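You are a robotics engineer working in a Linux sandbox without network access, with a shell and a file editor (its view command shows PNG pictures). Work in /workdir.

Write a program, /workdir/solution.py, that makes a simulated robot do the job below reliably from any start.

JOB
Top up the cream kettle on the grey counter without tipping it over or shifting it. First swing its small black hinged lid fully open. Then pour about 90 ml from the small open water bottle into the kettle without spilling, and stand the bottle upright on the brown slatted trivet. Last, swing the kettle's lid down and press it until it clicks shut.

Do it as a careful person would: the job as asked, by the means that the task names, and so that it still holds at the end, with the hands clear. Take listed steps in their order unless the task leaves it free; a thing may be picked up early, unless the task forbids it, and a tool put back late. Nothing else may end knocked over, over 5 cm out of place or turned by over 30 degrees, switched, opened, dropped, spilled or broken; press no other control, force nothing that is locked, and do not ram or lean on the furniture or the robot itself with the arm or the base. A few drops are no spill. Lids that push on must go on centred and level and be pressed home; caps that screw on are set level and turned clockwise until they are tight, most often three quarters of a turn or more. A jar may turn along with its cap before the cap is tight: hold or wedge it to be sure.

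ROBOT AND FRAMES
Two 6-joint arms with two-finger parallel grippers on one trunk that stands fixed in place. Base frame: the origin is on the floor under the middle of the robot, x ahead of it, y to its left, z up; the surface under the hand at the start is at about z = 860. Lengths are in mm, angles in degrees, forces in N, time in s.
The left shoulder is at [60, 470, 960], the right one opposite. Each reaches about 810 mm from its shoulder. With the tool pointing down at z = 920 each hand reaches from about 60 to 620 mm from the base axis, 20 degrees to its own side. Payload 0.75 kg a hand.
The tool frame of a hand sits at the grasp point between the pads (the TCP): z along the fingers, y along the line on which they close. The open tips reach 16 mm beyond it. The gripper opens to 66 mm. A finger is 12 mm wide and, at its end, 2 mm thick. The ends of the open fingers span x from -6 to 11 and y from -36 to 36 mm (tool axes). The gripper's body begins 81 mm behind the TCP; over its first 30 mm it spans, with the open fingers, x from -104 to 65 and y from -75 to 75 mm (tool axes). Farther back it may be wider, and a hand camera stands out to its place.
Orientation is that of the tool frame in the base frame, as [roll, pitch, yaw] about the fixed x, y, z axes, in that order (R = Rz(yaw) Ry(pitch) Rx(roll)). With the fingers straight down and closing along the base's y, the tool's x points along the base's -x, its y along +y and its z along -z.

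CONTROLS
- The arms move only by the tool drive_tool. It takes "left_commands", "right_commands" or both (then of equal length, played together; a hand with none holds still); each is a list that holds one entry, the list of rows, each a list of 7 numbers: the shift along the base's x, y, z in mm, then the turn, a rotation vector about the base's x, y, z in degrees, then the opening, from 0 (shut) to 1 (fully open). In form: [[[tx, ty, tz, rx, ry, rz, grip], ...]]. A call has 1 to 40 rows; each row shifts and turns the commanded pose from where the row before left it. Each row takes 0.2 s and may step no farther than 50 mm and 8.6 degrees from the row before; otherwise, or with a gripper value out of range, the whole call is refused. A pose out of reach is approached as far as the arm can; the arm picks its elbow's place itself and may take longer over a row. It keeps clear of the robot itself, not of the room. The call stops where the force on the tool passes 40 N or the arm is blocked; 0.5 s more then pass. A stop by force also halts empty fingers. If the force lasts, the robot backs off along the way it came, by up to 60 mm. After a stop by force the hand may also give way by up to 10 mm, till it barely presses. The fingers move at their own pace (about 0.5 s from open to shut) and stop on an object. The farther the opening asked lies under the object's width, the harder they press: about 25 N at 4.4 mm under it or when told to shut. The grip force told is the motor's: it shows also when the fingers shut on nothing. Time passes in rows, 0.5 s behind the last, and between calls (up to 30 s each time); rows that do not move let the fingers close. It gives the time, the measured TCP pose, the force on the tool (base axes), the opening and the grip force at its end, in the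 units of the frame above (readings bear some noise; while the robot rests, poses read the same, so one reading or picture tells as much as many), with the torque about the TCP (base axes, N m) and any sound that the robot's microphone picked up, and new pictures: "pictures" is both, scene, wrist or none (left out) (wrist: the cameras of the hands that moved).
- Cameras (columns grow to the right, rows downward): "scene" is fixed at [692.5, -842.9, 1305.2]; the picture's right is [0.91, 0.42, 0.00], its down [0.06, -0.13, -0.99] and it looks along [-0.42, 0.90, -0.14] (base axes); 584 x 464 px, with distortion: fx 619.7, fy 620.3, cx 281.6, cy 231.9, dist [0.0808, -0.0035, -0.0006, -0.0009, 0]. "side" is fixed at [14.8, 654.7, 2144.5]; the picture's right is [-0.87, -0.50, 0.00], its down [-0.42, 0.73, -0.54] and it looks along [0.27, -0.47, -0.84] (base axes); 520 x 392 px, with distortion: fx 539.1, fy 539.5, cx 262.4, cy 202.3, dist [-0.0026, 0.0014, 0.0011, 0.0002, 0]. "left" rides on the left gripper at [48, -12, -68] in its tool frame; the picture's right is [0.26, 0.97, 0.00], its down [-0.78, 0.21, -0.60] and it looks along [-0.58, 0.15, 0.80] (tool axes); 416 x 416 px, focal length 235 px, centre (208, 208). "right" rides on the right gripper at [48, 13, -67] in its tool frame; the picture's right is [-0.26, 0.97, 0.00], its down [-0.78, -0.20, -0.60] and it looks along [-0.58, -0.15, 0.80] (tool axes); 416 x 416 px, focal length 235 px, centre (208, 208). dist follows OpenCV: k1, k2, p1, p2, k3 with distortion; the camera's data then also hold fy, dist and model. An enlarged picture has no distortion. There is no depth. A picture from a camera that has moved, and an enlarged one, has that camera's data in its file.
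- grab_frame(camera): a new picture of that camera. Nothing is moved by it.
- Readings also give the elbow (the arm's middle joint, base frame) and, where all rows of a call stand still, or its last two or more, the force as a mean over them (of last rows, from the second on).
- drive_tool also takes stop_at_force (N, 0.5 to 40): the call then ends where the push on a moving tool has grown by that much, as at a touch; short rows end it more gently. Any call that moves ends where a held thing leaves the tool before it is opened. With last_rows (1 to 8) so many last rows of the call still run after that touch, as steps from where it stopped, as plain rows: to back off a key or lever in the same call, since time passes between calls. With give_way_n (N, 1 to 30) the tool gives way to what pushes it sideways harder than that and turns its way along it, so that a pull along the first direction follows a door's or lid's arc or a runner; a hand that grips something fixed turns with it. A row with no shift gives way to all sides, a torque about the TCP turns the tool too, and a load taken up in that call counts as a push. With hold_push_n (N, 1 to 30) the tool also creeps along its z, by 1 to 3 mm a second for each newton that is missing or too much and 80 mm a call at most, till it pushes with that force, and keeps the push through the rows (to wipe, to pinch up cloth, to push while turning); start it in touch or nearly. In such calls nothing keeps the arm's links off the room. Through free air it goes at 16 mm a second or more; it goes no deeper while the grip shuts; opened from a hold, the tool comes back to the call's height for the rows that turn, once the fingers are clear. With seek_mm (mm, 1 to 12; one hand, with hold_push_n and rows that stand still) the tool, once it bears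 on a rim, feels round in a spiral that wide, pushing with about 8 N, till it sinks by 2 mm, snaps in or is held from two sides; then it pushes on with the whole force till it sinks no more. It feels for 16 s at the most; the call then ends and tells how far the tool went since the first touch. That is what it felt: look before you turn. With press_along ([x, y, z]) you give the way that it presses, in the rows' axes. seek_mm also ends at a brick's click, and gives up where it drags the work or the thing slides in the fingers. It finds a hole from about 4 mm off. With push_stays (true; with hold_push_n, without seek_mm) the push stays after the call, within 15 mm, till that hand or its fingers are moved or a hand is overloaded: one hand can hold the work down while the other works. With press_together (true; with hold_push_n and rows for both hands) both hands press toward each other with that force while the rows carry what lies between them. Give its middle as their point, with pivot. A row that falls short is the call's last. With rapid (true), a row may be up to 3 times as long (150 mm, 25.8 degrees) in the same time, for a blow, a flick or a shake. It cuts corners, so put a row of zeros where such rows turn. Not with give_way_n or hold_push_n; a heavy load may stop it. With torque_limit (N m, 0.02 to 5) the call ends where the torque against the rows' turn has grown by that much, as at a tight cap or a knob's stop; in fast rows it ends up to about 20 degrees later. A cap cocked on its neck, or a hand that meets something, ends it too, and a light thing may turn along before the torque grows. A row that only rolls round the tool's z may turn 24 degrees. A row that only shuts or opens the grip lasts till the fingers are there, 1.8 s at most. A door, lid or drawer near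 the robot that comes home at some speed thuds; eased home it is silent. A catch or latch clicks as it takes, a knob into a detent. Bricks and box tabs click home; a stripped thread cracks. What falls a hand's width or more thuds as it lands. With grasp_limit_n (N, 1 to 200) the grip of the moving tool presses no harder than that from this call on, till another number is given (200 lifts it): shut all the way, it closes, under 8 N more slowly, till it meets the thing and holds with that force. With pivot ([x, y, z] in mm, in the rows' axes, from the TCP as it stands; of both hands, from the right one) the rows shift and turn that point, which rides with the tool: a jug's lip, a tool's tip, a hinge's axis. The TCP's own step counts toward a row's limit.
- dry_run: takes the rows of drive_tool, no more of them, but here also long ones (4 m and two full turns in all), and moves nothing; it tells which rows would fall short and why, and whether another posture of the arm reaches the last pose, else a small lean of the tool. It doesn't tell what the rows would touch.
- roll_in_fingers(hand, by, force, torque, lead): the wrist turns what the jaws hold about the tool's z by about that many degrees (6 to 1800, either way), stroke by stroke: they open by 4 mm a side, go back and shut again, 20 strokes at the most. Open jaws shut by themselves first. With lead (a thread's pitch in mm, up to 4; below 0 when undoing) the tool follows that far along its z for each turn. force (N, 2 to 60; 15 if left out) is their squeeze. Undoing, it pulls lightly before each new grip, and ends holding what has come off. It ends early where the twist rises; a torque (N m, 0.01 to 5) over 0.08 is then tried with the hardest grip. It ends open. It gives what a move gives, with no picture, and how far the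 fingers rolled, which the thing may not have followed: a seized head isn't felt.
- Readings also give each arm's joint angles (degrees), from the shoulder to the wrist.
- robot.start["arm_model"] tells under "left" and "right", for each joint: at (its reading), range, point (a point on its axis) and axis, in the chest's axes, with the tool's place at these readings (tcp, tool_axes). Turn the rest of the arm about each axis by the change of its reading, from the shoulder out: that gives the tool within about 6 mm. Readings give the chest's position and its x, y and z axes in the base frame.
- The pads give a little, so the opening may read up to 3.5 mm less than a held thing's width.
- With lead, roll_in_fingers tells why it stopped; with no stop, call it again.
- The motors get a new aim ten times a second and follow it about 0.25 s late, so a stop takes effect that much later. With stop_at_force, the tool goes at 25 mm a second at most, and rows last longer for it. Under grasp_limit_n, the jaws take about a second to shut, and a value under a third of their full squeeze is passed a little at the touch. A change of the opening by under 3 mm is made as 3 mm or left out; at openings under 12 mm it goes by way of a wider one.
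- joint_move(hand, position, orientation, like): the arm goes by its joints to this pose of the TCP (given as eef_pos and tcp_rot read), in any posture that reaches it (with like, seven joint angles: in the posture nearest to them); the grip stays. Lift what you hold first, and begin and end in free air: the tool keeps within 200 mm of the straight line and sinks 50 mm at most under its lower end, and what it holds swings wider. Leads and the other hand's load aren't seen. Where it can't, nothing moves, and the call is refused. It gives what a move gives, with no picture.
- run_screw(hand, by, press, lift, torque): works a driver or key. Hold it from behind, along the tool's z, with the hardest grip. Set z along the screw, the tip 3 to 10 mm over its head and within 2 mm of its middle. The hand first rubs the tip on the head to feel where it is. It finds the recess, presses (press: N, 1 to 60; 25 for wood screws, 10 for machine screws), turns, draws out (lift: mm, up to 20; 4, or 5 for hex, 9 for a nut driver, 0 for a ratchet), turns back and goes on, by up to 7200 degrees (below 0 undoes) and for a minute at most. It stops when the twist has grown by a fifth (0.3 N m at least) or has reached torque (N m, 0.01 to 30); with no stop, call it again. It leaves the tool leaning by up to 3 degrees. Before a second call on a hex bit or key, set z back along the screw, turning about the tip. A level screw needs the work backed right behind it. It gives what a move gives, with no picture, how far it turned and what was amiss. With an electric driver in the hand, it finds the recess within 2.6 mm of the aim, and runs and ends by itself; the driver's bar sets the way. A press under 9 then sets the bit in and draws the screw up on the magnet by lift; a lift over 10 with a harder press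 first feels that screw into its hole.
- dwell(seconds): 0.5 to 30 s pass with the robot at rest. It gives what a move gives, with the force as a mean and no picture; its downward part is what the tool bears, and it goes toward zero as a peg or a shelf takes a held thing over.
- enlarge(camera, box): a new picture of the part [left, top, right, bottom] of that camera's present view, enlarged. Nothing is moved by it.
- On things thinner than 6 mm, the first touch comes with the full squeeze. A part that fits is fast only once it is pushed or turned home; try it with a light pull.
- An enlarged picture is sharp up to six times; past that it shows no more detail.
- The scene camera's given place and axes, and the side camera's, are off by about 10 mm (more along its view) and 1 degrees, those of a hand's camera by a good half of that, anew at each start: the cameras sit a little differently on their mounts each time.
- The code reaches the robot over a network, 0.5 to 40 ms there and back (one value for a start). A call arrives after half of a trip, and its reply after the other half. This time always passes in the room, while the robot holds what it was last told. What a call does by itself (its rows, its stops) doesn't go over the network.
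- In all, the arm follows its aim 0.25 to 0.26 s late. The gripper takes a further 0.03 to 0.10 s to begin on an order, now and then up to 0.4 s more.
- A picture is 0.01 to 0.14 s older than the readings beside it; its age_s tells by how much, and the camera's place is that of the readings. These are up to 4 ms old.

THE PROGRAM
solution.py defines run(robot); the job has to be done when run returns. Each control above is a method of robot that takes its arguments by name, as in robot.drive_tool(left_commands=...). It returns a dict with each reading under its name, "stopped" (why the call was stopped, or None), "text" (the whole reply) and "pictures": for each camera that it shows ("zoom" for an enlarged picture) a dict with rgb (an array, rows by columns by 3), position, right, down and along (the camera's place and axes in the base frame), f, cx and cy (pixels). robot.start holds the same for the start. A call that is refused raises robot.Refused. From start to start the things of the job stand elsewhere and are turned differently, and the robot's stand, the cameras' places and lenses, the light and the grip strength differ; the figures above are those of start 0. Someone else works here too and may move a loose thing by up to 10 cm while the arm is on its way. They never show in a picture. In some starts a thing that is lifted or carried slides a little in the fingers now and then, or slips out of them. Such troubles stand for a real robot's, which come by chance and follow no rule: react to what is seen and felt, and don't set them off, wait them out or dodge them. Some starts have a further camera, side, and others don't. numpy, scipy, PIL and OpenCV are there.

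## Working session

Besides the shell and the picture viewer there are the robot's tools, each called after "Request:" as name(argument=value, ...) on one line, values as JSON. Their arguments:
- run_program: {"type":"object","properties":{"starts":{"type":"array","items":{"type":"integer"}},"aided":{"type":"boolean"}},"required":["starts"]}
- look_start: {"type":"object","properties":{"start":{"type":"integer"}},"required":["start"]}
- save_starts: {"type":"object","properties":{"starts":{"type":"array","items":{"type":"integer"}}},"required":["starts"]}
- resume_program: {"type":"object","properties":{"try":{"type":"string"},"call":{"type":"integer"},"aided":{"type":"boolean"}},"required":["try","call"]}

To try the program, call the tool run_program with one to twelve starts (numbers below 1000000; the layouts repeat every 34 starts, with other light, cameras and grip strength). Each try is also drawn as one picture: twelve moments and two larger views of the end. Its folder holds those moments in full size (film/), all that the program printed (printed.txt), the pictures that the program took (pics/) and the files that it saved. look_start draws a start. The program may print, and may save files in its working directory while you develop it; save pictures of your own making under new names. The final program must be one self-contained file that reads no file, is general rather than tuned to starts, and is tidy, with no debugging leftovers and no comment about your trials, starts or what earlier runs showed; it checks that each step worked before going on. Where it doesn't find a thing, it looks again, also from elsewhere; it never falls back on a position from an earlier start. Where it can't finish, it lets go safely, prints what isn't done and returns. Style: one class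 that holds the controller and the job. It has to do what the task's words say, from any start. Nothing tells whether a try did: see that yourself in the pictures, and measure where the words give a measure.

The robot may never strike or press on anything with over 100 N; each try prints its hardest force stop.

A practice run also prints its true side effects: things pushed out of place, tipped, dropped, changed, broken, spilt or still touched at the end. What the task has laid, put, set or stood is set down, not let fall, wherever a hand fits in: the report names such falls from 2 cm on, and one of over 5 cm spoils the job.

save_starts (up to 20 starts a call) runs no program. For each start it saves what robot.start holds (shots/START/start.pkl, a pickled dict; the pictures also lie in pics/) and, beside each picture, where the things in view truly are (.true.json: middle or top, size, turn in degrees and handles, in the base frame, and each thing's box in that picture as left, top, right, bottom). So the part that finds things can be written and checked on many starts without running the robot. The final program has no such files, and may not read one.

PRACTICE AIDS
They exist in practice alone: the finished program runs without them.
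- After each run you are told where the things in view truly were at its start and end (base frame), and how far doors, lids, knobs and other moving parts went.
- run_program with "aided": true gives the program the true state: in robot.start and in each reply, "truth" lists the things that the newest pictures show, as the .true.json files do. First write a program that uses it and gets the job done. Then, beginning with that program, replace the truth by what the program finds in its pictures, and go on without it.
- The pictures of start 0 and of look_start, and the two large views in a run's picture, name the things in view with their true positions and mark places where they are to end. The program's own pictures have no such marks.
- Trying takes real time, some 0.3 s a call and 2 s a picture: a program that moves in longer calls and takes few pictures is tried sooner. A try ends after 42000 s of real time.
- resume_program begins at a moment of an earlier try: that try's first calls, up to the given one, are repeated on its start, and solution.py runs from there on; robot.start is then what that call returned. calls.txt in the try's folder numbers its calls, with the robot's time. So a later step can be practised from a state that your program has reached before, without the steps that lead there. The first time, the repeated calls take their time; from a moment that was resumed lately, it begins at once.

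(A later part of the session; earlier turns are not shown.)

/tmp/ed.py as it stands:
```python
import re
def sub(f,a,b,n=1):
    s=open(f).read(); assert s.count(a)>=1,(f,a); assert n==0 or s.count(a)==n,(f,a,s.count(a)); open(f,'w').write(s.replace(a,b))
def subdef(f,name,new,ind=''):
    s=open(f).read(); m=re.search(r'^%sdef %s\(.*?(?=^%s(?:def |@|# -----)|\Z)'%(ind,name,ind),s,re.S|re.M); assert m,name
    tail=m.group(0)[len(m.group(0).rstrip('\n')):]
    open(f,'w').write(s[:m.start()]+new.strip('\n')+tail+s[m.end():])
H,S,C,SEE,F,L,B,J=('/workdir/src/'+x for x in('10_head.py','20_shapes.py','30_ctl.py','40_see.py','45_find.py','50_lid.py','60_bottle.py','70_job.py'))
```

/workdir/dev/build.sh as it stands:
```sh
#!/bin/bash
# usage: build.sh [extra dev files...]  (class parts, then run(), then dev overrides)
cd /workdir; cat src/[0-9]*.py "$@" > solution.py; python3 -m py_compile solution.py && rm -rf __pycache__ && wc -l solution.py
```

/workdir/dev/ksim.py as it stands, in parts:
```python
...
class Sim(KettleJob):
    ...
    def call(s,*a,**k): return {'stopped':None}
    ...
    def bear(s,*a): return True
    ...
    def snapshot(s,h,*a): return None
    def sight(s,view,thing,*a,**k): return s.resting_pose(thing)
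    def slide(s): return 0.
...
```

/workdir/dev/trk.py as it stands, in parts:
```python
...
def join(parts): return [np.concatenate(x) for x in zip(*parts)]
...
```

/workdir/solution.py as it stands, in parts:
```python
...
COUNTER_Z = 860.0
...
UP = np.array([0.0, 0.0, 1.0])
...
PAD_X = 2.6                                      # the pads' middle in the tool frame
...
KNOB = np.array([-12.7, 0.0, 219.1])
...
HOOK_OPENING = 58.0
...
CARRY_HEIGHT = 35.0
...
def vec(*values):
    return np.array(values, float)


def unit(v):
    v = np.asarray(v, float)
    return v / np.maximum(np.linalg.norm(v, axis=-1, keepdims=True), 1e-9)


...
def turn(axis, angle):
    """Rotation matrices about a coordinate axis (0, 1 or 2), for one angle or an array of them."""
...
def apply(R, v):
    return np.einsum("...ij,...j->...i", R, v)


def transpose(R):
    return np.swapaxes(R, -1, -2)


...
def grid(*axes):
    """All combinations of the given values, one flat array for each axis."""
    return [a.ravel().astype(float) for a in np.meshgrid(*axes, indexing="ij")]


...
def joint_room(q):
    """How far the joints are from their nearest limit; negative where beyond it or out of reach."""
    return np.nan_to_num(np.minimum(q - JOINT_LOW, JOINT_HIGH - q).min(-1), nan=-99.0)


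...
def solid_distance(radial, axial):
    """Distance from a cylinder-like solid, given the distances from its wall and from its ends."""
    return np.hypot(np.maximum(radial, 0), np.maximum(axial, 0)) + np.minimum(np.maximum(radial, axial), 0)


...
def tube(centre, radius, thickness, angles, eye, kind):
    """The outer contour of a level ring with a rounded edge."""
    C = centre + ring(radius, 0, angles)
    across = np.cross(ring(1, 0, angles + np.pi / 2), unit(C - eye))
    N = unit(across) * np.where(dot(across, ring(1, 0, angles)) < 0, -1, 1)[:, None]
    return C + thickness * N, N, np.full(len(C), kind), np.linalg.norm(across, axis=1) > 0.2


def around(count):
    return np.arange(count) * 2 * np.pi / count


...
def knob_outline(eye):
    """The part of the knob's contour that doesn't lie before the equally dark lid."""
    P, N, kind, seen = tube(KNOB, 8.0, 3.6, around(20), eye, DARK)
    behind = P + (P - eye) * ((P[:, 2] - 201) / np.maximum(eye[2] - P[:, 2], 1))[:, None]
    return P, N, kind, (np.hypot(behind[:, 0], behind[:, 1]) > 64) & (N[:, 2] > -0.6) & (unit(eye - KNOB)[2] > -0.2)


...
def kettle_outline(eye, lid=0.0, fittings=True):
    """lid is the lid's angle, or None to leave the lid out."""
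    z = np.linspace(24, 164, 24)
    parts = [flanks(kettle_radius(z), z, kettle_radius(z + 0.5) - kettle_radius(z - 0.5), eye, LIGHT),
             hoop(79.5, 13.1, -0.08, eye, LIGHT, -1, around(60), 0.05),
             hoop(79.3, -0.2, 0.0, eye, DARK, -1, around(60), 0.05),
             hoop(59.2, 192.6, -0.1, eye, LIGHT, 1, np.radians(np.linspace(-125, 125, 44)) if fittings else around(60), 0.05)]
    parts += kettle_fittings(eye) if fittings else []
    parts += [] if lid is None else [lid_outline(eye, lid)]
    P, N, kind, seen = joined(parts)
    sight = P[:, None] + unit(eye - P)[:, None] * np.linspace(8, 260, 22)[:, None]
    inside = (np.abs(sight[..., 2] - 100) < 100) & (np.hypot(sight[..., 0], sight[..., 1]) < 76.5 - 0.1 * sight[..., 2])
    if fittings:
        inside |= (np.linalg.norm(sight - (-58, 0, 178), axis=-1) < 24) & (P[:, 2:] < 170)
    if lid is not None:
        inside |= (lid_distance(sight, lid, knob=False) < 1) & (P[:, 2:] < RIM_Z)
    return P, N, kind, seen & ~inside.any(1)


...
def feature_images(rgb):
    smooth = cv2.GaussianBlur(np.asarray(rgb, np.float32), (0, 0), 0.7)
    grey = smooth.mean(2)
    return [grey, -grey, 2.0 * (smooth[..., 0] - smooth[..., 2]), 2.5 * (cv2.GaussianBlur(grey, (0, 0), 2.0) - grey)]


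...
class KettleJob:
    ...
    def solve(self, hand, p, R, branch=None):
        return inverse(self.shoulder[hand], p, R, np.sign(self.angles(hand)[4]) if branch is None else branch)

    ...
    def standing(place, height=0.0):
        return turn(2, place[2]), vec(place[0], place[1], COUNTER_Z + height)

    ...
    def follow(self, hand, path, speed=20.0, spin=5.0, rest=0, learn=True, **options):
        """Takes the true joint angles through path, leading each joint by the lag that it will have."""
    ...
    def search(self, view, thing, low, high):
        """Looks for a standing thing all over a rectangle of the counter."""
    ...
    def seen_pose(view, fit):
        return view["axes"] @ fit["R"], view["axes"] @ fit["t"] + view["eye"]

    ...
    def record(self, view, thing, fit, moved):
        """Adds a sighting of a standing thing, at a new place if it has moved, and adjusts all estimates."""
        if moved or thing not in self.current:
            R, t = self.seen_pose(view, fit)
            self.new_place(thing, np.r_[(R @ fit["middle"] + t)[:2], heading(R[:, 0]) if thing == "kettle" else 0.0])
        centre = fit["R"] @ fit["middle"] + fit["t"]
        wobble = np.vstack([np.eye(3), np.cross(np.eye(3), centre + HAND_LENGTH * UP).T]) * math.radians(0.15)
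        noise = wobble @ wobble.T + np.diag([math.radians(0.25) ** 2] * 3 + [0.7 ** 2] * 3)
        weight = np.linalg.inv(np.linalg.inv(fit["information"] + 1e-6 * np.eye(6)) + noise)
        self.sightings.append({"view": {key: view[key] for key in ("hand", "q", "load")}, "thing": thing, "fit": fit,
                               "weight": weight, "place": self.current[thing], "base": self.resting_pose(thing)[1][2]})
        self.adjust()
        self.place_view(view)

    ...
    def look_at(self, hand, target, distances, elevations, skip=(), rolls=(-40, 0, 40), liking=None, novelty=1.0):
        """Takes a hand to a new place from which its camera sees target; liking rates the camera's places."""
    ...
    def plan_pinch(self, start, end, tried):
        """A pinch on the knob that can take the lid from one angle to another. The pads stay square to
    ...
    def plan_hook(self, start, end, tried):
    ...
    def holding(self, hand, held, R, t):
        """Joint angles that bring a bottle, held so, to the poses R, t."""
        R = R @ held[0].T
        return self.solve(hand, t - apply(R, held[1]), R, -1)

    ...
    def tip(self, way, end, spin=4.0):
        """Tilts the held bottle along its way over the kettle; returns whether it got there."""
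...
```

Request:
run_program(starts=[236,217,225,218], aided=true)

```text
start 236: the program ran to its end; ended at 195 s after 148 calls; force stops 0; side effects: none; picture: runs/030_start236/film.png
truly, at the start (base frame, mm): kettle lid middle [412.0, -35.0, 1059.0], turned to -0.0 degrees (shut 0.0, open 82.0); small water bottle middle [472.0, 334.0, 964.0], turned -69.0 degrees; kettle middle [434.0, -17.0, 958.0], turned 41.0 degrees; metal trivet middle [285.0, 334.0, 864.0], turned 6.0 degrees; coffee pot middle [489.0, -572.0, 918.0], turned -110.0 degrees; wide glazed door handle middle [395.0, -768.0, 994.0], turned to -0.0 degrees (shut 0.0, open 35.0); coffee cup middle [526.0, -410.0, 888.0], turned -110.0 degrees; bottle cap middle [550.0, 480.0, 867.0], turned 0.0 degrees; paper cup middle [360.0, 750.0, 890.0], turned 0.0 degrees; right hot plate heat dial middle [603.0, -465.0, 903.0], turned to 210.0 degrees (shut 210.0, open 0.0)
truly, at the end (base frame, mm): kettle lid middle [412.0, -35.0, 1059.0], turned to -0.0 degrees (shut 0.0, open 82.0); small water bottle middle [282.0, 332.0, 972.0], turned -65.0 degrees; kettle middle [434.0, -17.0, 958.0], turned 41.0 degrees; metal trivet middle [285.0, 334.0, 864.0], turned 6.0 degrees; coffee pot middle [489.0, -572.0, 918.0], turned -110.0 degrees; wide glazed door handle middle [395.0, -768.0, 994.0], turned to -0.0 degrees (shut 0.0, open 35.0); coffee cup middle [526.0, -410.0, 888.0], turned -110.0 degrees; bottle cap middle [550.0, 480.0, 867.0], turned 0.0 degrees; right hot plate heat dial middle [603.0, -465.0, 903.0], turned to 210.0 degrees (shut 210.0, open 0.0)
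truly, parts that move: kettle lid turns from 0 (shut) to 82 (open) degrees: -0 at the start, -0 to -0 on the way, -0 at the end; wide glazed door handle turns from 0 (shut) to 35 (open) degrees: -0 at the start, -0 to -0 on the way, -0 at the end; right hot plate heat dial turns from 210 (shut) to 0 (open) degrees: 210 at the start, 210 to 210 on the way, 210 at the end; left hot plate heat dial turns from 210 (shut) to 0 (open) degrees: 210 at the start, 210 to 210 on the way, 210 at the end; kettle switch turns from 0 (shut) to 14 (open) degrees: -0 at the start, -0 to -0 on the way, -0 at the end; near wall cupboard door turns from 0 (shut) to 100 (open) degrees: 0 at the start, 0 to 0 on the way, 0 at the end; counter top drawer slides from 0 (shut) to 384 (open) mm: 0 at the start, 0 to 0 on the way, 0 at the end
Done: about 90 ml poured, bottle on the trivet, lid shut.

start 217: the program ran to its end; ended at 257 s after 195 calls; force stops 0; side effects: none; picture: runs/030_start217/film.png
truly, at the start (base frame, mm): kettle lid middle [395.0, -136.0, 1059.0], turned to -0.0 degrees (shut 0.0, open 82.0); small water bottle middle [459.0, 32.0, 964.0], turned 1.0 degrees; kettle middle [369.0, -147.0, 958.0], turned -156.0 degrees; metal trivet middle [399.0, 201.0, 864.0], turned 37.0 degrees; paper cup middle [360.0, 550.0, 890.0], turned 0.0 degrees; bottle cap middle [500.0, 685.0, 1159.0], turned -10.0 degrees; plastic beaker middle [500.0, 685.0, 1145.0], turned 5.0 degrees; tall water bottle middle [500.0, 685.0, 1006.0], turned -10.0 degrees; coffee cup middle [526.0, -610.0, 888.0], turned -110.0 degrees; left hot plate heat dial middle [603.0, -435.0, 903.0], turned to 210.0 degrees (shut 210.0, open 0.0); washing machine power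 button middle [259.0, 572.0, 760.0], slid to -0.0 (shut 0.0, open 2.0); coffee pot middle [489.0, -772.0, 918.0], turned -110.0 degrees; bottle cap middle [550.0, 280.0, 867.0], turned 0.0 degrees; grey-capped bottle middle [535.0, 800.0, 1014.0], turned -40.0 degrees; right hot plate heat dial middle [603.0, -665.0, 903.0], turned to 210.0 degrees (shut 210.0, open 0.0)
truly, at the end (base frame, mm): kettle lid middle [395.0, -136.0, 1059.0], turned to -0.0 degrees (shut 0.0, open 82.0); small water bottle middle [400.0, 196.0, 972.0], turned 25.0 degrees; kettle middle [369.0, -147.0, 958.0], turned -156.0 degrees; metal trivet middle [399.0, 201.0, 864.0], turned 37.0 degrees; paper cup middle [360.0, 550.0, 890.0], turned 0.0 degrees; bottle cap middle [500.0, 685.0, 1159.0], turned -10.0 degrees; plastic beaker middle [500.0, 685.0, 1145.0], turned 5.0 degrees; tall water bottle middle [500.0, 685.0, 1006.0], turned -10.0 degrees; coffee cup middle [526.0, -610.0, 888.0], turned -110.0 degrees; left hot plate heat dial middle [603.0, -435.0, 903.0], turned to 210.0 degrees (shut 210.0, open 0.0); washing machine power button middle [259.0, 572.0, 760.0], slid to -0.0 (shut 0.0, open 2.0); coffee pot middle [489.0, -772.0, 918.0], turned -110.0 degrees; bottle cap middle [550.0, 280.0, 867.0], turned 0.0 degrees; grey-capped bottle middle [535.0, 800.0, 1014.0], turned -40.0 degrees; right hot plate heat dial middle [603.0, -665.0, 903.0], turned to 210.0 degrees (shut 210.0, open 0.0)
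truly, parts that move: kettle lid turns from 0 (shut) to 82 (open) degrees: -0 at the start, -0 to -0 on the way, -0 at the end; left hot plate heat dial turns from 210 (shut) to 0 (open) degrees: 210 at the start, 210 to 210 on the way, 210 at the end; washing machine power button slides from 0 (shut) to 2 (open) mm: -0 at the start, -0 to -0 on the way, -0 at the end; right hot plate heat dial turns from 210 (shut) to 0 (open) degrees: 210 at the start, 210 to 210 on the way, 210 at the end; kettle switch turns from 0 (shut) to 14 (open) degrees: -0 at the start, -0 to -0 on the way, -0 at the end; near wall cupboard door turns from 0 (shut) to 100 (open) degrees: 0 at the start, 0 to 0 on the way, 0 at the end
Done: about 90 ml poured, bottle on the trivet, lid shut.

start 225: the program ran to its end; ended at 212 s after 156 calls; force stops 0; side effects: none; picture: runs/030_start225/film.png
truly, at the start (base frame, mm): kettle lid middle [596.0, -302.0, 1059.0], turned to -0.0 degrees (shut 0.0, open 82.0); small water bottle middle [444.0, -29.0, 964.0], turned -112.0 degrees; kettle middle [568.0, -306.0, 958.0], turned -170.0 degrees; metal trivet middle [380.0, 147.0, 864.0], turned 98.0 degrees; paper cup middle [460.0, 450.0, 890.0], turned 0.0 degrees; bottle cap middle [600.0, 585.0, 1159.0], turned -10.0 degrees; plastic beaker middle [600.0, 585.0, 1145.0], turned 5.0 degrees; tall water bottle middle [600.0, 585.0, 1006.0], turned -10.0 degrees; washing machine power button middle [359.0, 472.0, 760.0], slid to -0.0 (shut 0.0, open 2.0); bottle cap middle [635.0, 700.0, 1174.0], turned -40.0 degrees; washing machine start button middle [359.0, 367.0, 760.0], slid to -0.0 (shut 0.0, open 2.0); washing machine program dial middle [351.0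, 627.0, 776.0], turned to -0.0 degrees (shut 0.0, open 315.0); kettle switch middle [528.0, -215.0, 882.0], turned to -0.0 degrees (shut 0.0, open 14.0); grey-capped bottle middle [635.0, 700.0, 1014.0], turned -40.0 degrees
truly, at the end (base frame, mm): kettle lid middle [596.0, -302.0, 1059.0], turned to -0.0 degrees (shut 0.0, open 82.0); small water bottle middle [378.0, 139.0, 972.0], turned -100.0 degrees; kettle middle [568.0, -306.0, 958.0], turned -170.0 degrees; metal trivet middle [380.0, 147.0, 864.0], turned 98.0 degrees; paper cup middle [460.0, 450.0, 890.0], turned 0.0 degrees; bottle cap middle [600.0, 585.0, 1159.0], turned -10.0 degrees; plastic beaker middle [600.0, 585.0, 1145.0], turned 5.0 degrees; tall water bottle middle [600.0, 585.0, 1006.0], turned -10.0 degrees; washing machine power button middle [359.0, 472.0, 760.0], slid to -0.0 (shut 0.0, open 2.0); bottle cap middle [635.0, 700.0, 1174.0], turned -40.0 degrees; washing machine program dial middle [351.0, 627.0, 776.0], turned to -0.0 degrees (shut 0.0, open 315.0); grey-capped bottle middle [635.0, 700.0, 1014.0], turned -40.0 degrees; kettle switch middle [528.0, -215.0, 882.0], turned to -0.0 degrees (shut 0.0, open 14.0)
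truly, parts that move: kettle lid turns from 0 (shut) to 82 (open) degrees: -0 at the start, -0 to -0 on the way, -0 at the end; washing machine power button slides from 0 (shut) to 2 (open) mm: -0 at the start, -0 to -0 on the way, -0 at the end; washing machine start button slides from 0 (shut) to 2 (open) mm: -0 at the start, -0 to -0 on the way, -0 at the end; washing machine program dial turns from 0 (shut) to 315 (open) degrees: -0 at the start, -0 to -0 on the way, -0 at the end; kettle switch turns from 0 (shut) to 14 (open) degrees: -0 at the start, -0 to -0 on the way, -0 at the end; left hot plate heat dial turns from 210 (shut) to 0 (open) degrees: 210 at the start, 210 to 210 on the way, 210 at the end; near wall cupboard door turns from 0 (shut) to 100 (open) degrees: 0 at the start, 0 to 0 on the way, 0 at the end; pale wall cupboard door turns from 0 (shut) to 100 (open) degrees: 0 at the start, 0 to 0 on the way, 0 at the end
Done: about 90 ml poured, bottle on the trivet, lid shut.

start 218: the program ran to its end; ended at 316 s after 244 calls; force stops 0; side effects: none; picture: runs/030_start218/film.png
truly, at the start (base frame, mm): kettle lid middle [445.0, -89.0, 1059.0], turned to -0.0 degrees (shut 0.0, open 82.0); small water bottle middle [637.0, 281.0, 964.0], turned 48.0 degrees; kettle middle [420.0, -102.0, 958.0], turned -152.0 degrees; metal trivet middle [453.0, 368.0, 864.0], turned -75.0 degrees; paper cup middle [460.0, 650.0, 890.0], turned 0.0 degrees; coffee cup middle [626.0, -510.0, 888.0], turned -110.0 degrees; coffee pot middle [589.0, -672.0, 918.0], turned -110.0 degrees; bottle cap middle [600.0, 785.0, 1159.0], turned -10.0 degrees; plastic beaker middle [600.0, 785.0, 1145.0], turned 5.0 degrees
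truly, at the end (base frame, mm): kettle lid middle [445.0, -89.0, 1059.0], turned to -0.0 degrees (shut 0.0, open 82.0); small water bottle middle [455.0, 370.0, 972.0], turned 56.0 degrees; kettle middle [420.0, -102.0, 958.0], turned -152.0 degrees; metal trivet middle [453.0, 368.0, 864.0], turned -75.0 degrees; paper cup middle [460.0, 650.0, 890.0], turned 0.0 degrees; washing machine start button middle [359.0, 567.0, 760.0], slid to -0.0 (shut 0.0, open 2.0); coffee pot middle [589.0, -672.0, 918.0], turned -110.0 degrees; coffee cup middle [626.0, -510.0, 888.0], turned -110.0 degrees; bottle cap middle [600.0, 785.0, 1159.0], turned -10.0 degrees; plastic beaker middle [600.0, 785.0, 1145.0], turned 5.0 degrees
truly, parts that move: kettle lid turns from 0 (shut) to 82 (open) degrees: -0 at the start, -0 to -0 on the way, -0 at the end; kettle switch turns from 0 (shut) to 14 (open) degrees: -0 at the start, -0 to -0 on the way, -0 at the end; left hot plate heat dial turns from 210 (shut) to 0 (open) degrees: 210 at the start, 210 to 210 on the way, 210 at the end; right hot plate heat dial turns from 210 (shut) to 0 (open) degrees: 210 at the start, 210 to 210 on the way, 210 at the end; near wall cupboard door turns from 0 (shut) to 100 (open) degrees: 0 at the start, 0 to 0 on the way, 0 at the end; washing machine power button slides from 0 (shut) to 2 (open) mm: -0 at the start, -0 to -0 on the way, -0 at the end; washing machine start button slides from 0 (shut) to 2 (open) mm: -0 at the start, -0 to -0 on the way, -0 at the end
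Done: about 90 ml poured, bottle on the trivet, lid shut.
```

```bash
cd /workdir; for s in 236 217 225 218; do echo == $s; sed -n '/SHOVE/,$p' runs/030_start$s/dev.txt | grep "SHOVE\|NONE\|FAILED\|STOP\|MOVED\|pick\|close_in" | sed 's/^\[[0-9]* [0-9]* [0-9]*m\] //; s/F \[.*//; s/mis.*array//' | tr '\n' ';' | cut -c1-330; echo; done
dev/build.sh; python3 - <<'E'
import ast,re
src=open('/workdir/solution.py').read(); tree=ast.parse(src)
names=[n.name for n in ast.walk(tree) if isinstance(n,(ast.FunctionDef,ast.ClassDef))]+[t.id for n in tree.body if isinstance(n,ast.Assign) for t in ast.walk(n.targets[0]) if isinstance(t,ast.Name)]+[a.asname or a.name for n in tree.body if isinstance(n,(ast.Import,ast.ImportFrom)) for a in n.names]
print('unused:',[n for n in names if len(re.findall(r'\b%s\b'%n,src))<2])
for f in ast.walk(tree):
    if isinstance(f,ast.FunctionDef):
        used={n.id for n in ast.walk(f) if isinstance(n,ast.Name) and isinstance(n.ctx,ast.Load)}
        st={n.id for n in ast.walk(f) if isinstance(n,ast.Name) and isinstance(n.ctx,ast.Store)}|{a.arg for a in f.args.args}
        u=[x for x in st-used if x not in('_','self')]
        if u: print(f.name,u)
L=src.splitlines(); print(len(L),'lines; >130:',sum(len(l)>130 for l in L),'>120:',sum(len(l)>120 for l in L),'max',max(map(len,L)))
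print([l for l in L if re.search(r'\b(open\(|pickle|truth|debug|TODO|trial\b|start \d|layout)',l)])
E
```

```text
== 236
SHOVE [ 79.7 -51.7   0. ]; rec l b q0.61/69 ([3.1, 1.9, 0. ])) MOVED;close_in NONE;pick False ('left', 0) ;do_leg FAILED;close_in [-0.3  0.4  0.6];pick True ('left', 0) ;

== 217
SHOVE [93.  19.2  0. ];sight FAILED;close_in NONE;pick False ('right', 0) ;do_leg FAILED; rec r b q0.74/103 ([2.6, 4.6, 0. ])) MOVED;close_in [-0.3 -0.1 -0.2];pick True ('right', 8) ;close_in [-0.4 -0.1  0.6];pick True ('left', 8) ;

== 225
SHOVE [48.7 81.6  0. ]; rec r b q0.58/69 ([3.4, 0.4, 0. ])) MOVED;close_in NONE;pick False ('right', 0) ;do_leg FAILED;close_in [ 0.4 -0.3 -0.1];pick True ('right', 0) ;

== 218
SHOVE [ 94.  -13.5   0. ];sight FAILED;close_in NONE;pick False ('left', 8) ;do_leg FAILED; rec l b q0.84/104 ([ 0.8, -0.3,  0. ])) MOVED;close_in [-0.8 -0.7  1.1];pick True ('left', 18) ;close_in [ 0.1 -0.2  0.4];pick True ('right', 0) ;close_in [ 0.1 -0.2  0.3];pick True ('left', 0) ;

1961 solution.py
unused: ['__init__']
knob_outline ['seen']
find_bottle ['R']
1961 lines; >130: 9 >120: 36 max 150
[]
```

```bash
cd /workdir; cat > /tmp/e5.py <<'E'
exec(open('/tmp/ed.py').read())
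sub(S, "P, N, kind, seen = tube(KNOB, 8.0", "P, N, kind, _ = tube(KNOB, 8.0")
sub(F, """                R, t = self.seen_pose(view, fit)
                if self.look_at(hand, t + 130""", """                t = self.seen_pose(view, fit)[1]
                if self.look_at(hand, t + 130""")
E
python3 /tmp/e5.py; dev/build.sh; cp solution.py /tmp/before_wrap.py
cat > /tmp/wrap.py <<'E'
import glob,io,tokenize,ast
LIM=120
for f in sorted(glob.glob('/workdir/src/[0-9]*.py')):
    lines=open(f).read().split('\n'); out=[]; stack=[]; doc=False
    for l in lines:
        while True:
            s=l.strip()
            isdoc=doc or s.startswith('"""') or s.startswith('#')
            if s.count('"""')%2: doc=not doc
            if isdoc:
                if len(l)>LIM: print('DOC',f[-12:],l.strip()[:50])
                out.append(l); break
            st=list(stack); cands=[]; q=None
            for i,c in enumerate(l):
                if q:
                    if c==q: q=None
                    continue
                if c in '"\'': q=c
                elif c=='#': break
                elif c in '([{': st.append(i+1 if l[i+1:].strip() else len(l)-len(l.lstrip())+4)
                elif c in ')]}': st.pop()
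                elif c==' ' and st and i<=LIM and i>len(l)-len(l.lstrip())+10:
                    kind=0 if l[i-1]==',' else 0 if l[i+1:].startswith(('for ','and ','or ','if ','+ ','- ')) else None
                    if kind is not None and st[-1]+len(l)-i-1<=LIM and st[-1]<i-5: cands.append((len(st),-i,i,list(st)))
            if len(l)<=LIM or not cands:
                if len(l)>LIM: print('LONG',f[-12:],l.strip())
                stack=st; out.append(l); break
            _,_,i,stack=min(cands); out.append(l[:i]); l=' '*stack[-1]+l[i+1:]
    open(f,'w').write('\n'.join(out))
E
python3 /tmp/wrap.py; dev/build.sh; python3 -c "
import ast
print(ast.dump(ast.parse(open('/tmp/before_wrap.py').read()))==ast.dump(ast.parse(open('/workdir/solution.py').read())))"; diff /tmp/before_wrap.py solution.py | grep '^>' | cut -c3- | head -80
```

```text
1961 solution.py
LONG c/10_head.py return angles, tips, turn(2, yaw) @ turn(1, 90.0 + pitches) @ turn(2, 90.0 * side), vec(PAD_X, -side * HOOK_OPENING / 2, 16.7)
1996 solution.py
True
        keys += [(38, 32, 0, 26), (start - 33, depth - 3, -5, pitch - 13), (start, depth, -5, pitch),
                 (start, depth - 14, -5, pitch)]
    angles, depths, heights, pitches = np.vstack([keys[:1]]
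                                                 + [np.linspace(a, b, 6)[1:] for a, b in zip(keys, keys[1:])]).T
    back, height = np.interp(tilts, (0, 65), (150, 14)), np.interp(tilts, (0, 30, 60, 80, 95, 110),
                                                                   (160, 135, 80, 46, 32, 26))
    d = solid_distance(np.maximum(radius - 59, LID_FRONT - P[..., 0]),
                       np.maximum(P[..., 2] - lid_top(radius), 193 - P[..., 2]))
             hoop(59.2, 192.6, -0.1, eye, LIGHT, 1, np.radians(np.linspace(-125, 125, 44)) if fittings else around(60),
                  0.05)]
            stopped = self.call("drive_tool", **{hand + "_commands": [rows[first:first + 40].tolist()]},
                                **options)["stopped"]
            distance = np.minimum(distance, solid_distance(np.maximum(260 - P[..., 0], np.abs(P[..., 1]) - 440),
                                                           P[..., 2] - 1085))
        view = {"hand": hand, "q": q, "load": gravity_load(q, self.payload(hand)), "picture": picture,
                "rgb": picture["rgb"],
                "f": picture["f"], "centre": vec(picture["cx"], picture["cy"]),
                "images": feature_images(picture["rgb"]),
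                (-4, -1.5, 18), (9.5, -1.5, 18), (9.5, 4, 18), (-25, 2, -45), (-25, 30, -45), (24, 2, -45),
                (24, 30, -45))])
        fit = fit_outline(view, finger_outline, R, t + shifts[score.argmax()], (6, 5, 4, 3, 2, 2), vec(0, 0, 10),
                          (0.4, 8))
        fits = [fit_outline(view, model, R, t + shift, (wide, wide, 0.7 * wide, 4, 3, 3, 2, 2), middle,
                            (slack, max(doubt, 20)))
                    if fit and (axes @ fit["R"])[2, 2] > 0.975 and abs(self.seen_pose(view, fit)[1][2]
                                                                       - COUNTER_Z) < 20 + extra:
        middle = apply(transpose(axes), np.c_[place[:, :2], np.full(len(place), sighting["base"])] + fit["middle"]
                       - eye)
        return np.minimum(self.obstacle_distance(P, skip + ("room",)),
                          self.arm_distance(OTHER[hand], P, loaded)).min(-1)
                 - 0.04 * np.abs(q - self.angles(hand)).sum(1)
                 - 0.2 * np.maximum(np.linalg.norm(eye - target, axis=1) - 450, 0))
            if self.look_at(hand, self.standing(getattr(self, thing), 120)[1], (300, 380, 480, 600), (25, 40, 55),
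                            (thing,)):
                if self.look_at(hand, t + 130 * UP, (300, 360, 450, 560), (30, 42, 55),
                                liking=lambda eye: -0.1 * np.linalg.norm(eye - t, axis=1)):
            if self.look_at(hand, vec(x, y, COUNTER_Z), (380, 460, 560, 660), (35, 48, 60, 72), rolls=(-25, 0, 25),
                            novelty=0.4):
            seen = self.sight(self.snapshot(hand), thing, 22 if distance == standoffs[0] else 12,
                              120 * (distance > 140))
            q = self.solve(hand, (KNOB + vec(standoff, 30, -3, 5)[:, None] * away) @ R.T + t - apply(Rs, hold), Rs,
                           branch)
                cost = (self.strain(q) - lever - np.interp(gap, (2, 8, 20), (-10, 8, 20))
                        + 30 * math.sin(math.radians(azimuth)) ** 2 - 0.4 * standoff
                if joint_room(q) < -4 or self.bear(hand, q, q - before,
                                                   np.r_[R @ force, min(0.15 * step, 0.6) * R[:, 1]]):
        azimuth, first, last, branch = grid(np.arange(0, 360, 10), np.arange(-80, 81, 10), np.arange(-80, 81, 10),
                                            (1, -1))
                       and self.clearance(hand, q[i, k], LID_GRIP_OPENING, skip=("lid", "arm")) > 5
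                       for k in (2, 10, 0, 11, 4, 6, 8)):
                    plans.append((cost[i], hand, azimuth[i],
                                  partial(self.pinch_lid, hand, *way, branch[i], away[i], end)))
                cost = (HOOK_COST + self.strain(q) + 0.03 * yaw ** 2 + 0.3 * abs(pitch - 40)
                        + 0.02 * np.abs(np.diff(q, axis=0)).sum()
        plans = self.plan_pinch(self.lid, end, tried) + (self.plan_hook(self.lid, end, tried)
                                                         if abs(end - self.lid) > 45 else [])
        way = np.array([(0, 0, 0), (0, 0, 40), (0, 0, 80)]
                       + ([(-55, 0, 64), (-115, 0, 46)] if picking else [(0, 0, 135)]))
            ends = np.array([np.r_[t, radial + wrap(heading(R[:, 0]) - radial)],
                             np.r_[foot, radial + wrap(facing - radial)]])
        self.follow(hand, self.holding(hand, self.held[1:], R, foot + np.linspace(CARRY_HEIGHT, 22, 4)[:, None] * UP),
                    10)
            if not self.look_at(hand, t + 45 * UP, (250, 320, 400, 500, 620, 750), (14, 22, 30)[attempt % 3]
                                + vec(-3, 3), ("bottle",),
                                novelty=0.6, liking=lambda eye: 25 * unit(eye - t) @ ahead
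                                - 0.04 * np.linalg.norm(eye - t, axis=1)):
        offset, azimuth, side = grid((-12, -3, 6), self.kettle[2] + np.arange(-120, 121, 10),
                                     (-100, -90, -78, -66, 66, 78, 90, 100))
        if self.tip(way, tilt - 28) and abs(self.slide()) < 12 and self.tip(way, tilt - 9) and self.tip(way, tilt - 1,
                                                                                                        1.5):
```

```bash
cd /workdir; cat > /tmp/e6.py <<'E'
import re,glob
def rs(a,b):
    pat=r'\s+'.join(map(re.escape,a.split())); hits=0
    for f in glob.glob('/workdir/src/[0-9]*.py'):
        s=open(f).read(); s,n=re.subn(pat,lambda m:b,s); hits+=n
        if n: open(f,'w').write(s)
    assert hits==1,(hits,a)
rs('''angles, depths, heights, pitches = np.vstack([keys[:1]] + [np.linspace(a, b, 6)[1:] for a, b in zip(keys, keys[1:])]).T''',
'''legs = [np.linspace(a, b, 6)[1:] for a, b in zip(keys, keys[1:])]
    angles, depths, heights, pitches = np.vstack([keys[:1]] + legs).T''')
rs('''return angles, tips, turn(2, yaw) @ turn(1, 90.0 + pitches) @ turn(2, 90.0 * side), vec(PAD_X, -side * HOOK_OPENING / 2, 16.7)''',
'''axes = turn(2, yaw) @ turn(1, 90.0 + pitches) @ turn(2, 90.0 * side)
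    return angles, tips, axes, vec(PAD_X, -side * HOOK_OPENING / 2, 16.7)''')
rs('''back, height = np.interp(tilts, (0, 65), (150, 14)), np.interp(tilts, (0, 30, 60, 80, 95, 110), (160, 135, 80, 46, 32, 26))''',
'''back = np.interp(tilts, (0, 65), (150, 14))
    height = np.interp(tilts, (0, 30, 60, 80, 95, 110), (160, 135, 80, 46, 32, 26))''')
rs('''z = np.linspace(24, 164, 24) parts''','''z = np.linspace(24, 164, 24)
    rim = np.radians(np.linspace(-125, 125, 44)) if fittings else around(60)
    parts''')
rs('''LIGHT, 1, np.radians(np.linspace(-125, 125, 44)) if fittings else around(60), 0.05)]''','''LIGHT, 1, rim, 0.05)]''')
rs('''stopped = self.call("drive_tool", **{hand + "_commands": [rows[first:first + 40].tolist()]}, **options)["stopped"]''',
'''options[hand + "_commands"] = [rows[first:first + 40].tolist()]
            stopped = self.call("drive_tool", **options)["stopped"]''')
rs('''distance = np.minimum(distance, solid_distance(np.maximum(260 - P[..., 0], np.abs(P[..., 1]) - 440), P[..., 2] - 1085))''',
'''unseen = solid_distance(np.maximum(260 - P[..., 0], np.abs(P[..., 1]) - 440), P[..., 2] - 1085)
            distance = np.minimum(distance, unseen)''')
rs('''"picture": picture, "rgb": picture["rgb"], "f": picture["f"], "centre": vec(picture["cx"], picture["cy"]), "images": feature_images(picture["rgb"]), "blurred": {}, "free"''',
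'''"picture": picture,
                "rgb": picture["rgb"], "f": picture["f"], "centre": vec(picture["cx"], picture["cy"]),
                "images": feature_images(picture["rgb"]), "blurred": {},
                "free"''')
rs('''(-4, -1.5, 18), (9.5, -1.5, 18), (9.5, 4, 18), (-25, 2, -45), (-25, 30, -45), (24, 2, -45), (24, 30, -45))])''',
'''(-4, -1.5, 18), (9.5, -1.5, 18), (9.5, 4, 18),
                (-25, 2, -45), (-25, 30, -45), (24, 2, -45), (24, 30, -45))])''')
rs('''if fit and (axes @ fit["R"])[2, 2] > 0.975 and abs(self.seen_pose(view, fit)[1][2] - COUNTER_Z) < 20 + extra:''',
'''upright = fit and (axes @ fit["R"])[2, 2] > 0.975
                    if upright and abs(self.seen_pose(view, fit)[1][2] - COUNTER_Z) < 20 + extra:''')
rs('''middle = apply(transpose(axes), np.c_[place[:, :2], np.full(len(place), sighting["base"])] + fit["middle"] - eye)''',
'''foot = np.c_[place[:, :2], np.full(len(place), sighting["base"])]
        middle = apply(transpose(axes), foot + fit["middle"] - eye)''')
rs('''if self.look_at(hand, self.standing(getattr(self, thing), 120)[1], (300, 380, 480, 600), (25, 40, 55), (thing,)):''',
'''target = self.standing(getattr(self, thing), 120)[1]
            if self.look_at(hand, target, (300, 380, 480, 600), (25, 40, 55), (thing,)):''')
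rs('''seen = self.sight(self.snapshot(hand), thing, 22 if distance == standoffs[0] else 12, 120 * (distance > 140))''',
'''doubt, reach = 22 if distance == standoffs[0] else 12, 120 if distance > 140 else 0
            seen = self.sight(self.snapshot(hand), thing, doubt, reach)''')
rs('''q = self.solve(hand, (KNOB + vec(standoff, 30, -3, 5)[:, None] * away) @ R.T + t - apply(Rs, hold), Rs, branch)''',
'''way = (KNOB + vec(standoff, 30, -3, 5)[:, None] * away) @ R.T + t
            q = self.solve(hand, way - apply(Rs, hold), Rs, branch)''')
rs('''if joint_room(q) < -4 or self.bear(hand, q, q - before, np.r_[R @ force, min(0.15 * step, 0.6) * R[:, 1]]):''',
'''torque = min(0.15 * step, 0.6) * R[:, 1]
                if joint_room(q) < -4 or self.bear(hand, q, q - before, np.r_[R @ force, torque]):''')
rs('''azimuth, first, last, branch = grid(np.arange(0, 360, 10), np.arange(-80, 81, 10), np.arange(-80, 81, 10), (1, -1))''',
'''leans = np.arange(-80, 81, 10)
        azimuth, first, last, branch = grid(np.arange(0, 360, 10), leans, leans, (1, -1))''')
rs('''plans = self.plan_pinch(self.lid, end, tried) + (self.plan_hook(self.lid, end, tried) if abs(end - self.lid) > 45 else [])''',
'''plans = self.plan_pinch(self.lid, end, tried)
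        if abs(end - self.lid) > 45:
            plans += self.plan_hook(self.lid, end, tried)''')
rs('''self.follow(hand, self.holding(hand, self.held[1:], R, foot + np.linspace(CARRY_HEIGHT, 22, 4)[:, None] * UP), 10)''',
'''descent = foot + np.linspace(CARRY_HEIGHT, 22, 4)[:, None] * UP
        self.follow(hand, self.holding(hand, self.held[1:], R, descent), 10)''')
rs('''ahead = R[:, 0] * bool(self.held) if not self.look_at(hand, t + 45 * UP, (250, 320, 400, 500, 620, 750), (14, 22, 30)[attempt % 3] + vec(-3, 3), ("bottle",), novelty=0.6, liking=lambda eye: 25 * unit(eye - t) @ ahead - 0.04 * np.linalg.norm(eye - t, axis=1)):''',
'''ahead, elevations = R[:, 0] * bool(self.held), (14, 22, 30)[attempt % 3] + vec(-3, 3)
            if not self.look_at(
                    hand, t + 45 * UP, (250, 320, 400, 500, 620, 750), elevations, ("bottle",), novelty=0.6,
                    liking=lambda eye: 25 * unit(eye - t) @ ahead - 0.04 * np.linalg.norm(eye - t, axis=1)):''')
rs('''if self.tip(way, tilt - 28) and abs(self.slide()) < 12 and self.tip(way, tilt - 9) and self.tip(way, tilt - 1, 1.5):''',
'''sound = self.tip(way, tilt - 28) and abs(self.slide()) < 12
        if sound and self.tip(way, tilt - 9) and self.tip(way, tilt - 1, 1.5):''')
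E
python3 /tmp/e6.py && dev/build.sh && awk 'length>120' solution.py | cut -c1-60; diff /tmp/before_wrap.py solution.py | grep -c '^>' ; timeout 500 python3 dev/ksim.py 0 0 2 5 11 20 27 30 2>&1 | cut -c1-90; sed -n '1,8p' solution.py; tail -32 solution.py
```

```text
1996 solution.py
73
0 ok l0 so190 p(-30,-90) L919 z1106 4s
2 ok l8 so190 r8 so190 p(-20,-90) l8 so170 L1748 z1137 13s
5 ok r8 so190 p(-60,90) l8 so190 L677 z1105 11s
11 ok r0 so190 p(-60,90) L530 z1106 5s
20 ok r0 so190 p(-70,90) l0 so190 L539 z1106 4s
27 ok l8 so190 r0 so190 p(-80,-90) l8 so190 L1555 z1106 9s
30 ok r0 so190 p(-50,90) l8 so190 L684 z1106 6s
"""Tops up a kettle: opens its lid, pours 90 ml from a bottle, puts the bottle on a trivet, shuts the lid.

All sensing is done with the two hand cameras. Outline models of the fingers, the kettle and the
bottle are fitted to their pictures; the fits place the things and also calibrate the arms.
Lengths are in mm and angles in degrees.
"""
import math
import warnings
        raise Trouble("the bottle could not be handled")

    # ------------------------------------------------------------ the job

    def withdraw(self):
        """Stands the bottle down if it is held, and takes both hands away."""
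        with suppress(Trouble, self.robot.Refused):
            try:
                if self.held:
                    self.put_aside()
            except Slipped:
                self.let_go(self.held[0])
        for hand in HANDS:
            if not (self.held and self.held[0] == hand):
                self.set_opening(hand, FULL_OPENING)
                self.travel(hand, self.home[hand])

    def run(self):
        """Does the steps in their order. Whatever goes wrong, it lets go safely and tells what is left."""
        steps = ((self.survey, "finding the things"), (self.open_lid, "opening the lid"),
                 (self.top_up, "pouring and standing the bottle on the trivet"), (self.close_lid, "shutting the lid"))
        for index, (step, _) in enumerate(steps):
            try:
                step()
            except Exception as trouble:
                print(f"Stopped: {trouble}. Not done: {'; '.join(name for _, name in steps[index:])}.")
                return self.withdraw()
        print(f"Done: about {POUR_ML - self.missing():.0f} ml poured, bottle on the trivet, lid shut.")


def run(robot):
    KettleJob(robot).run()
```

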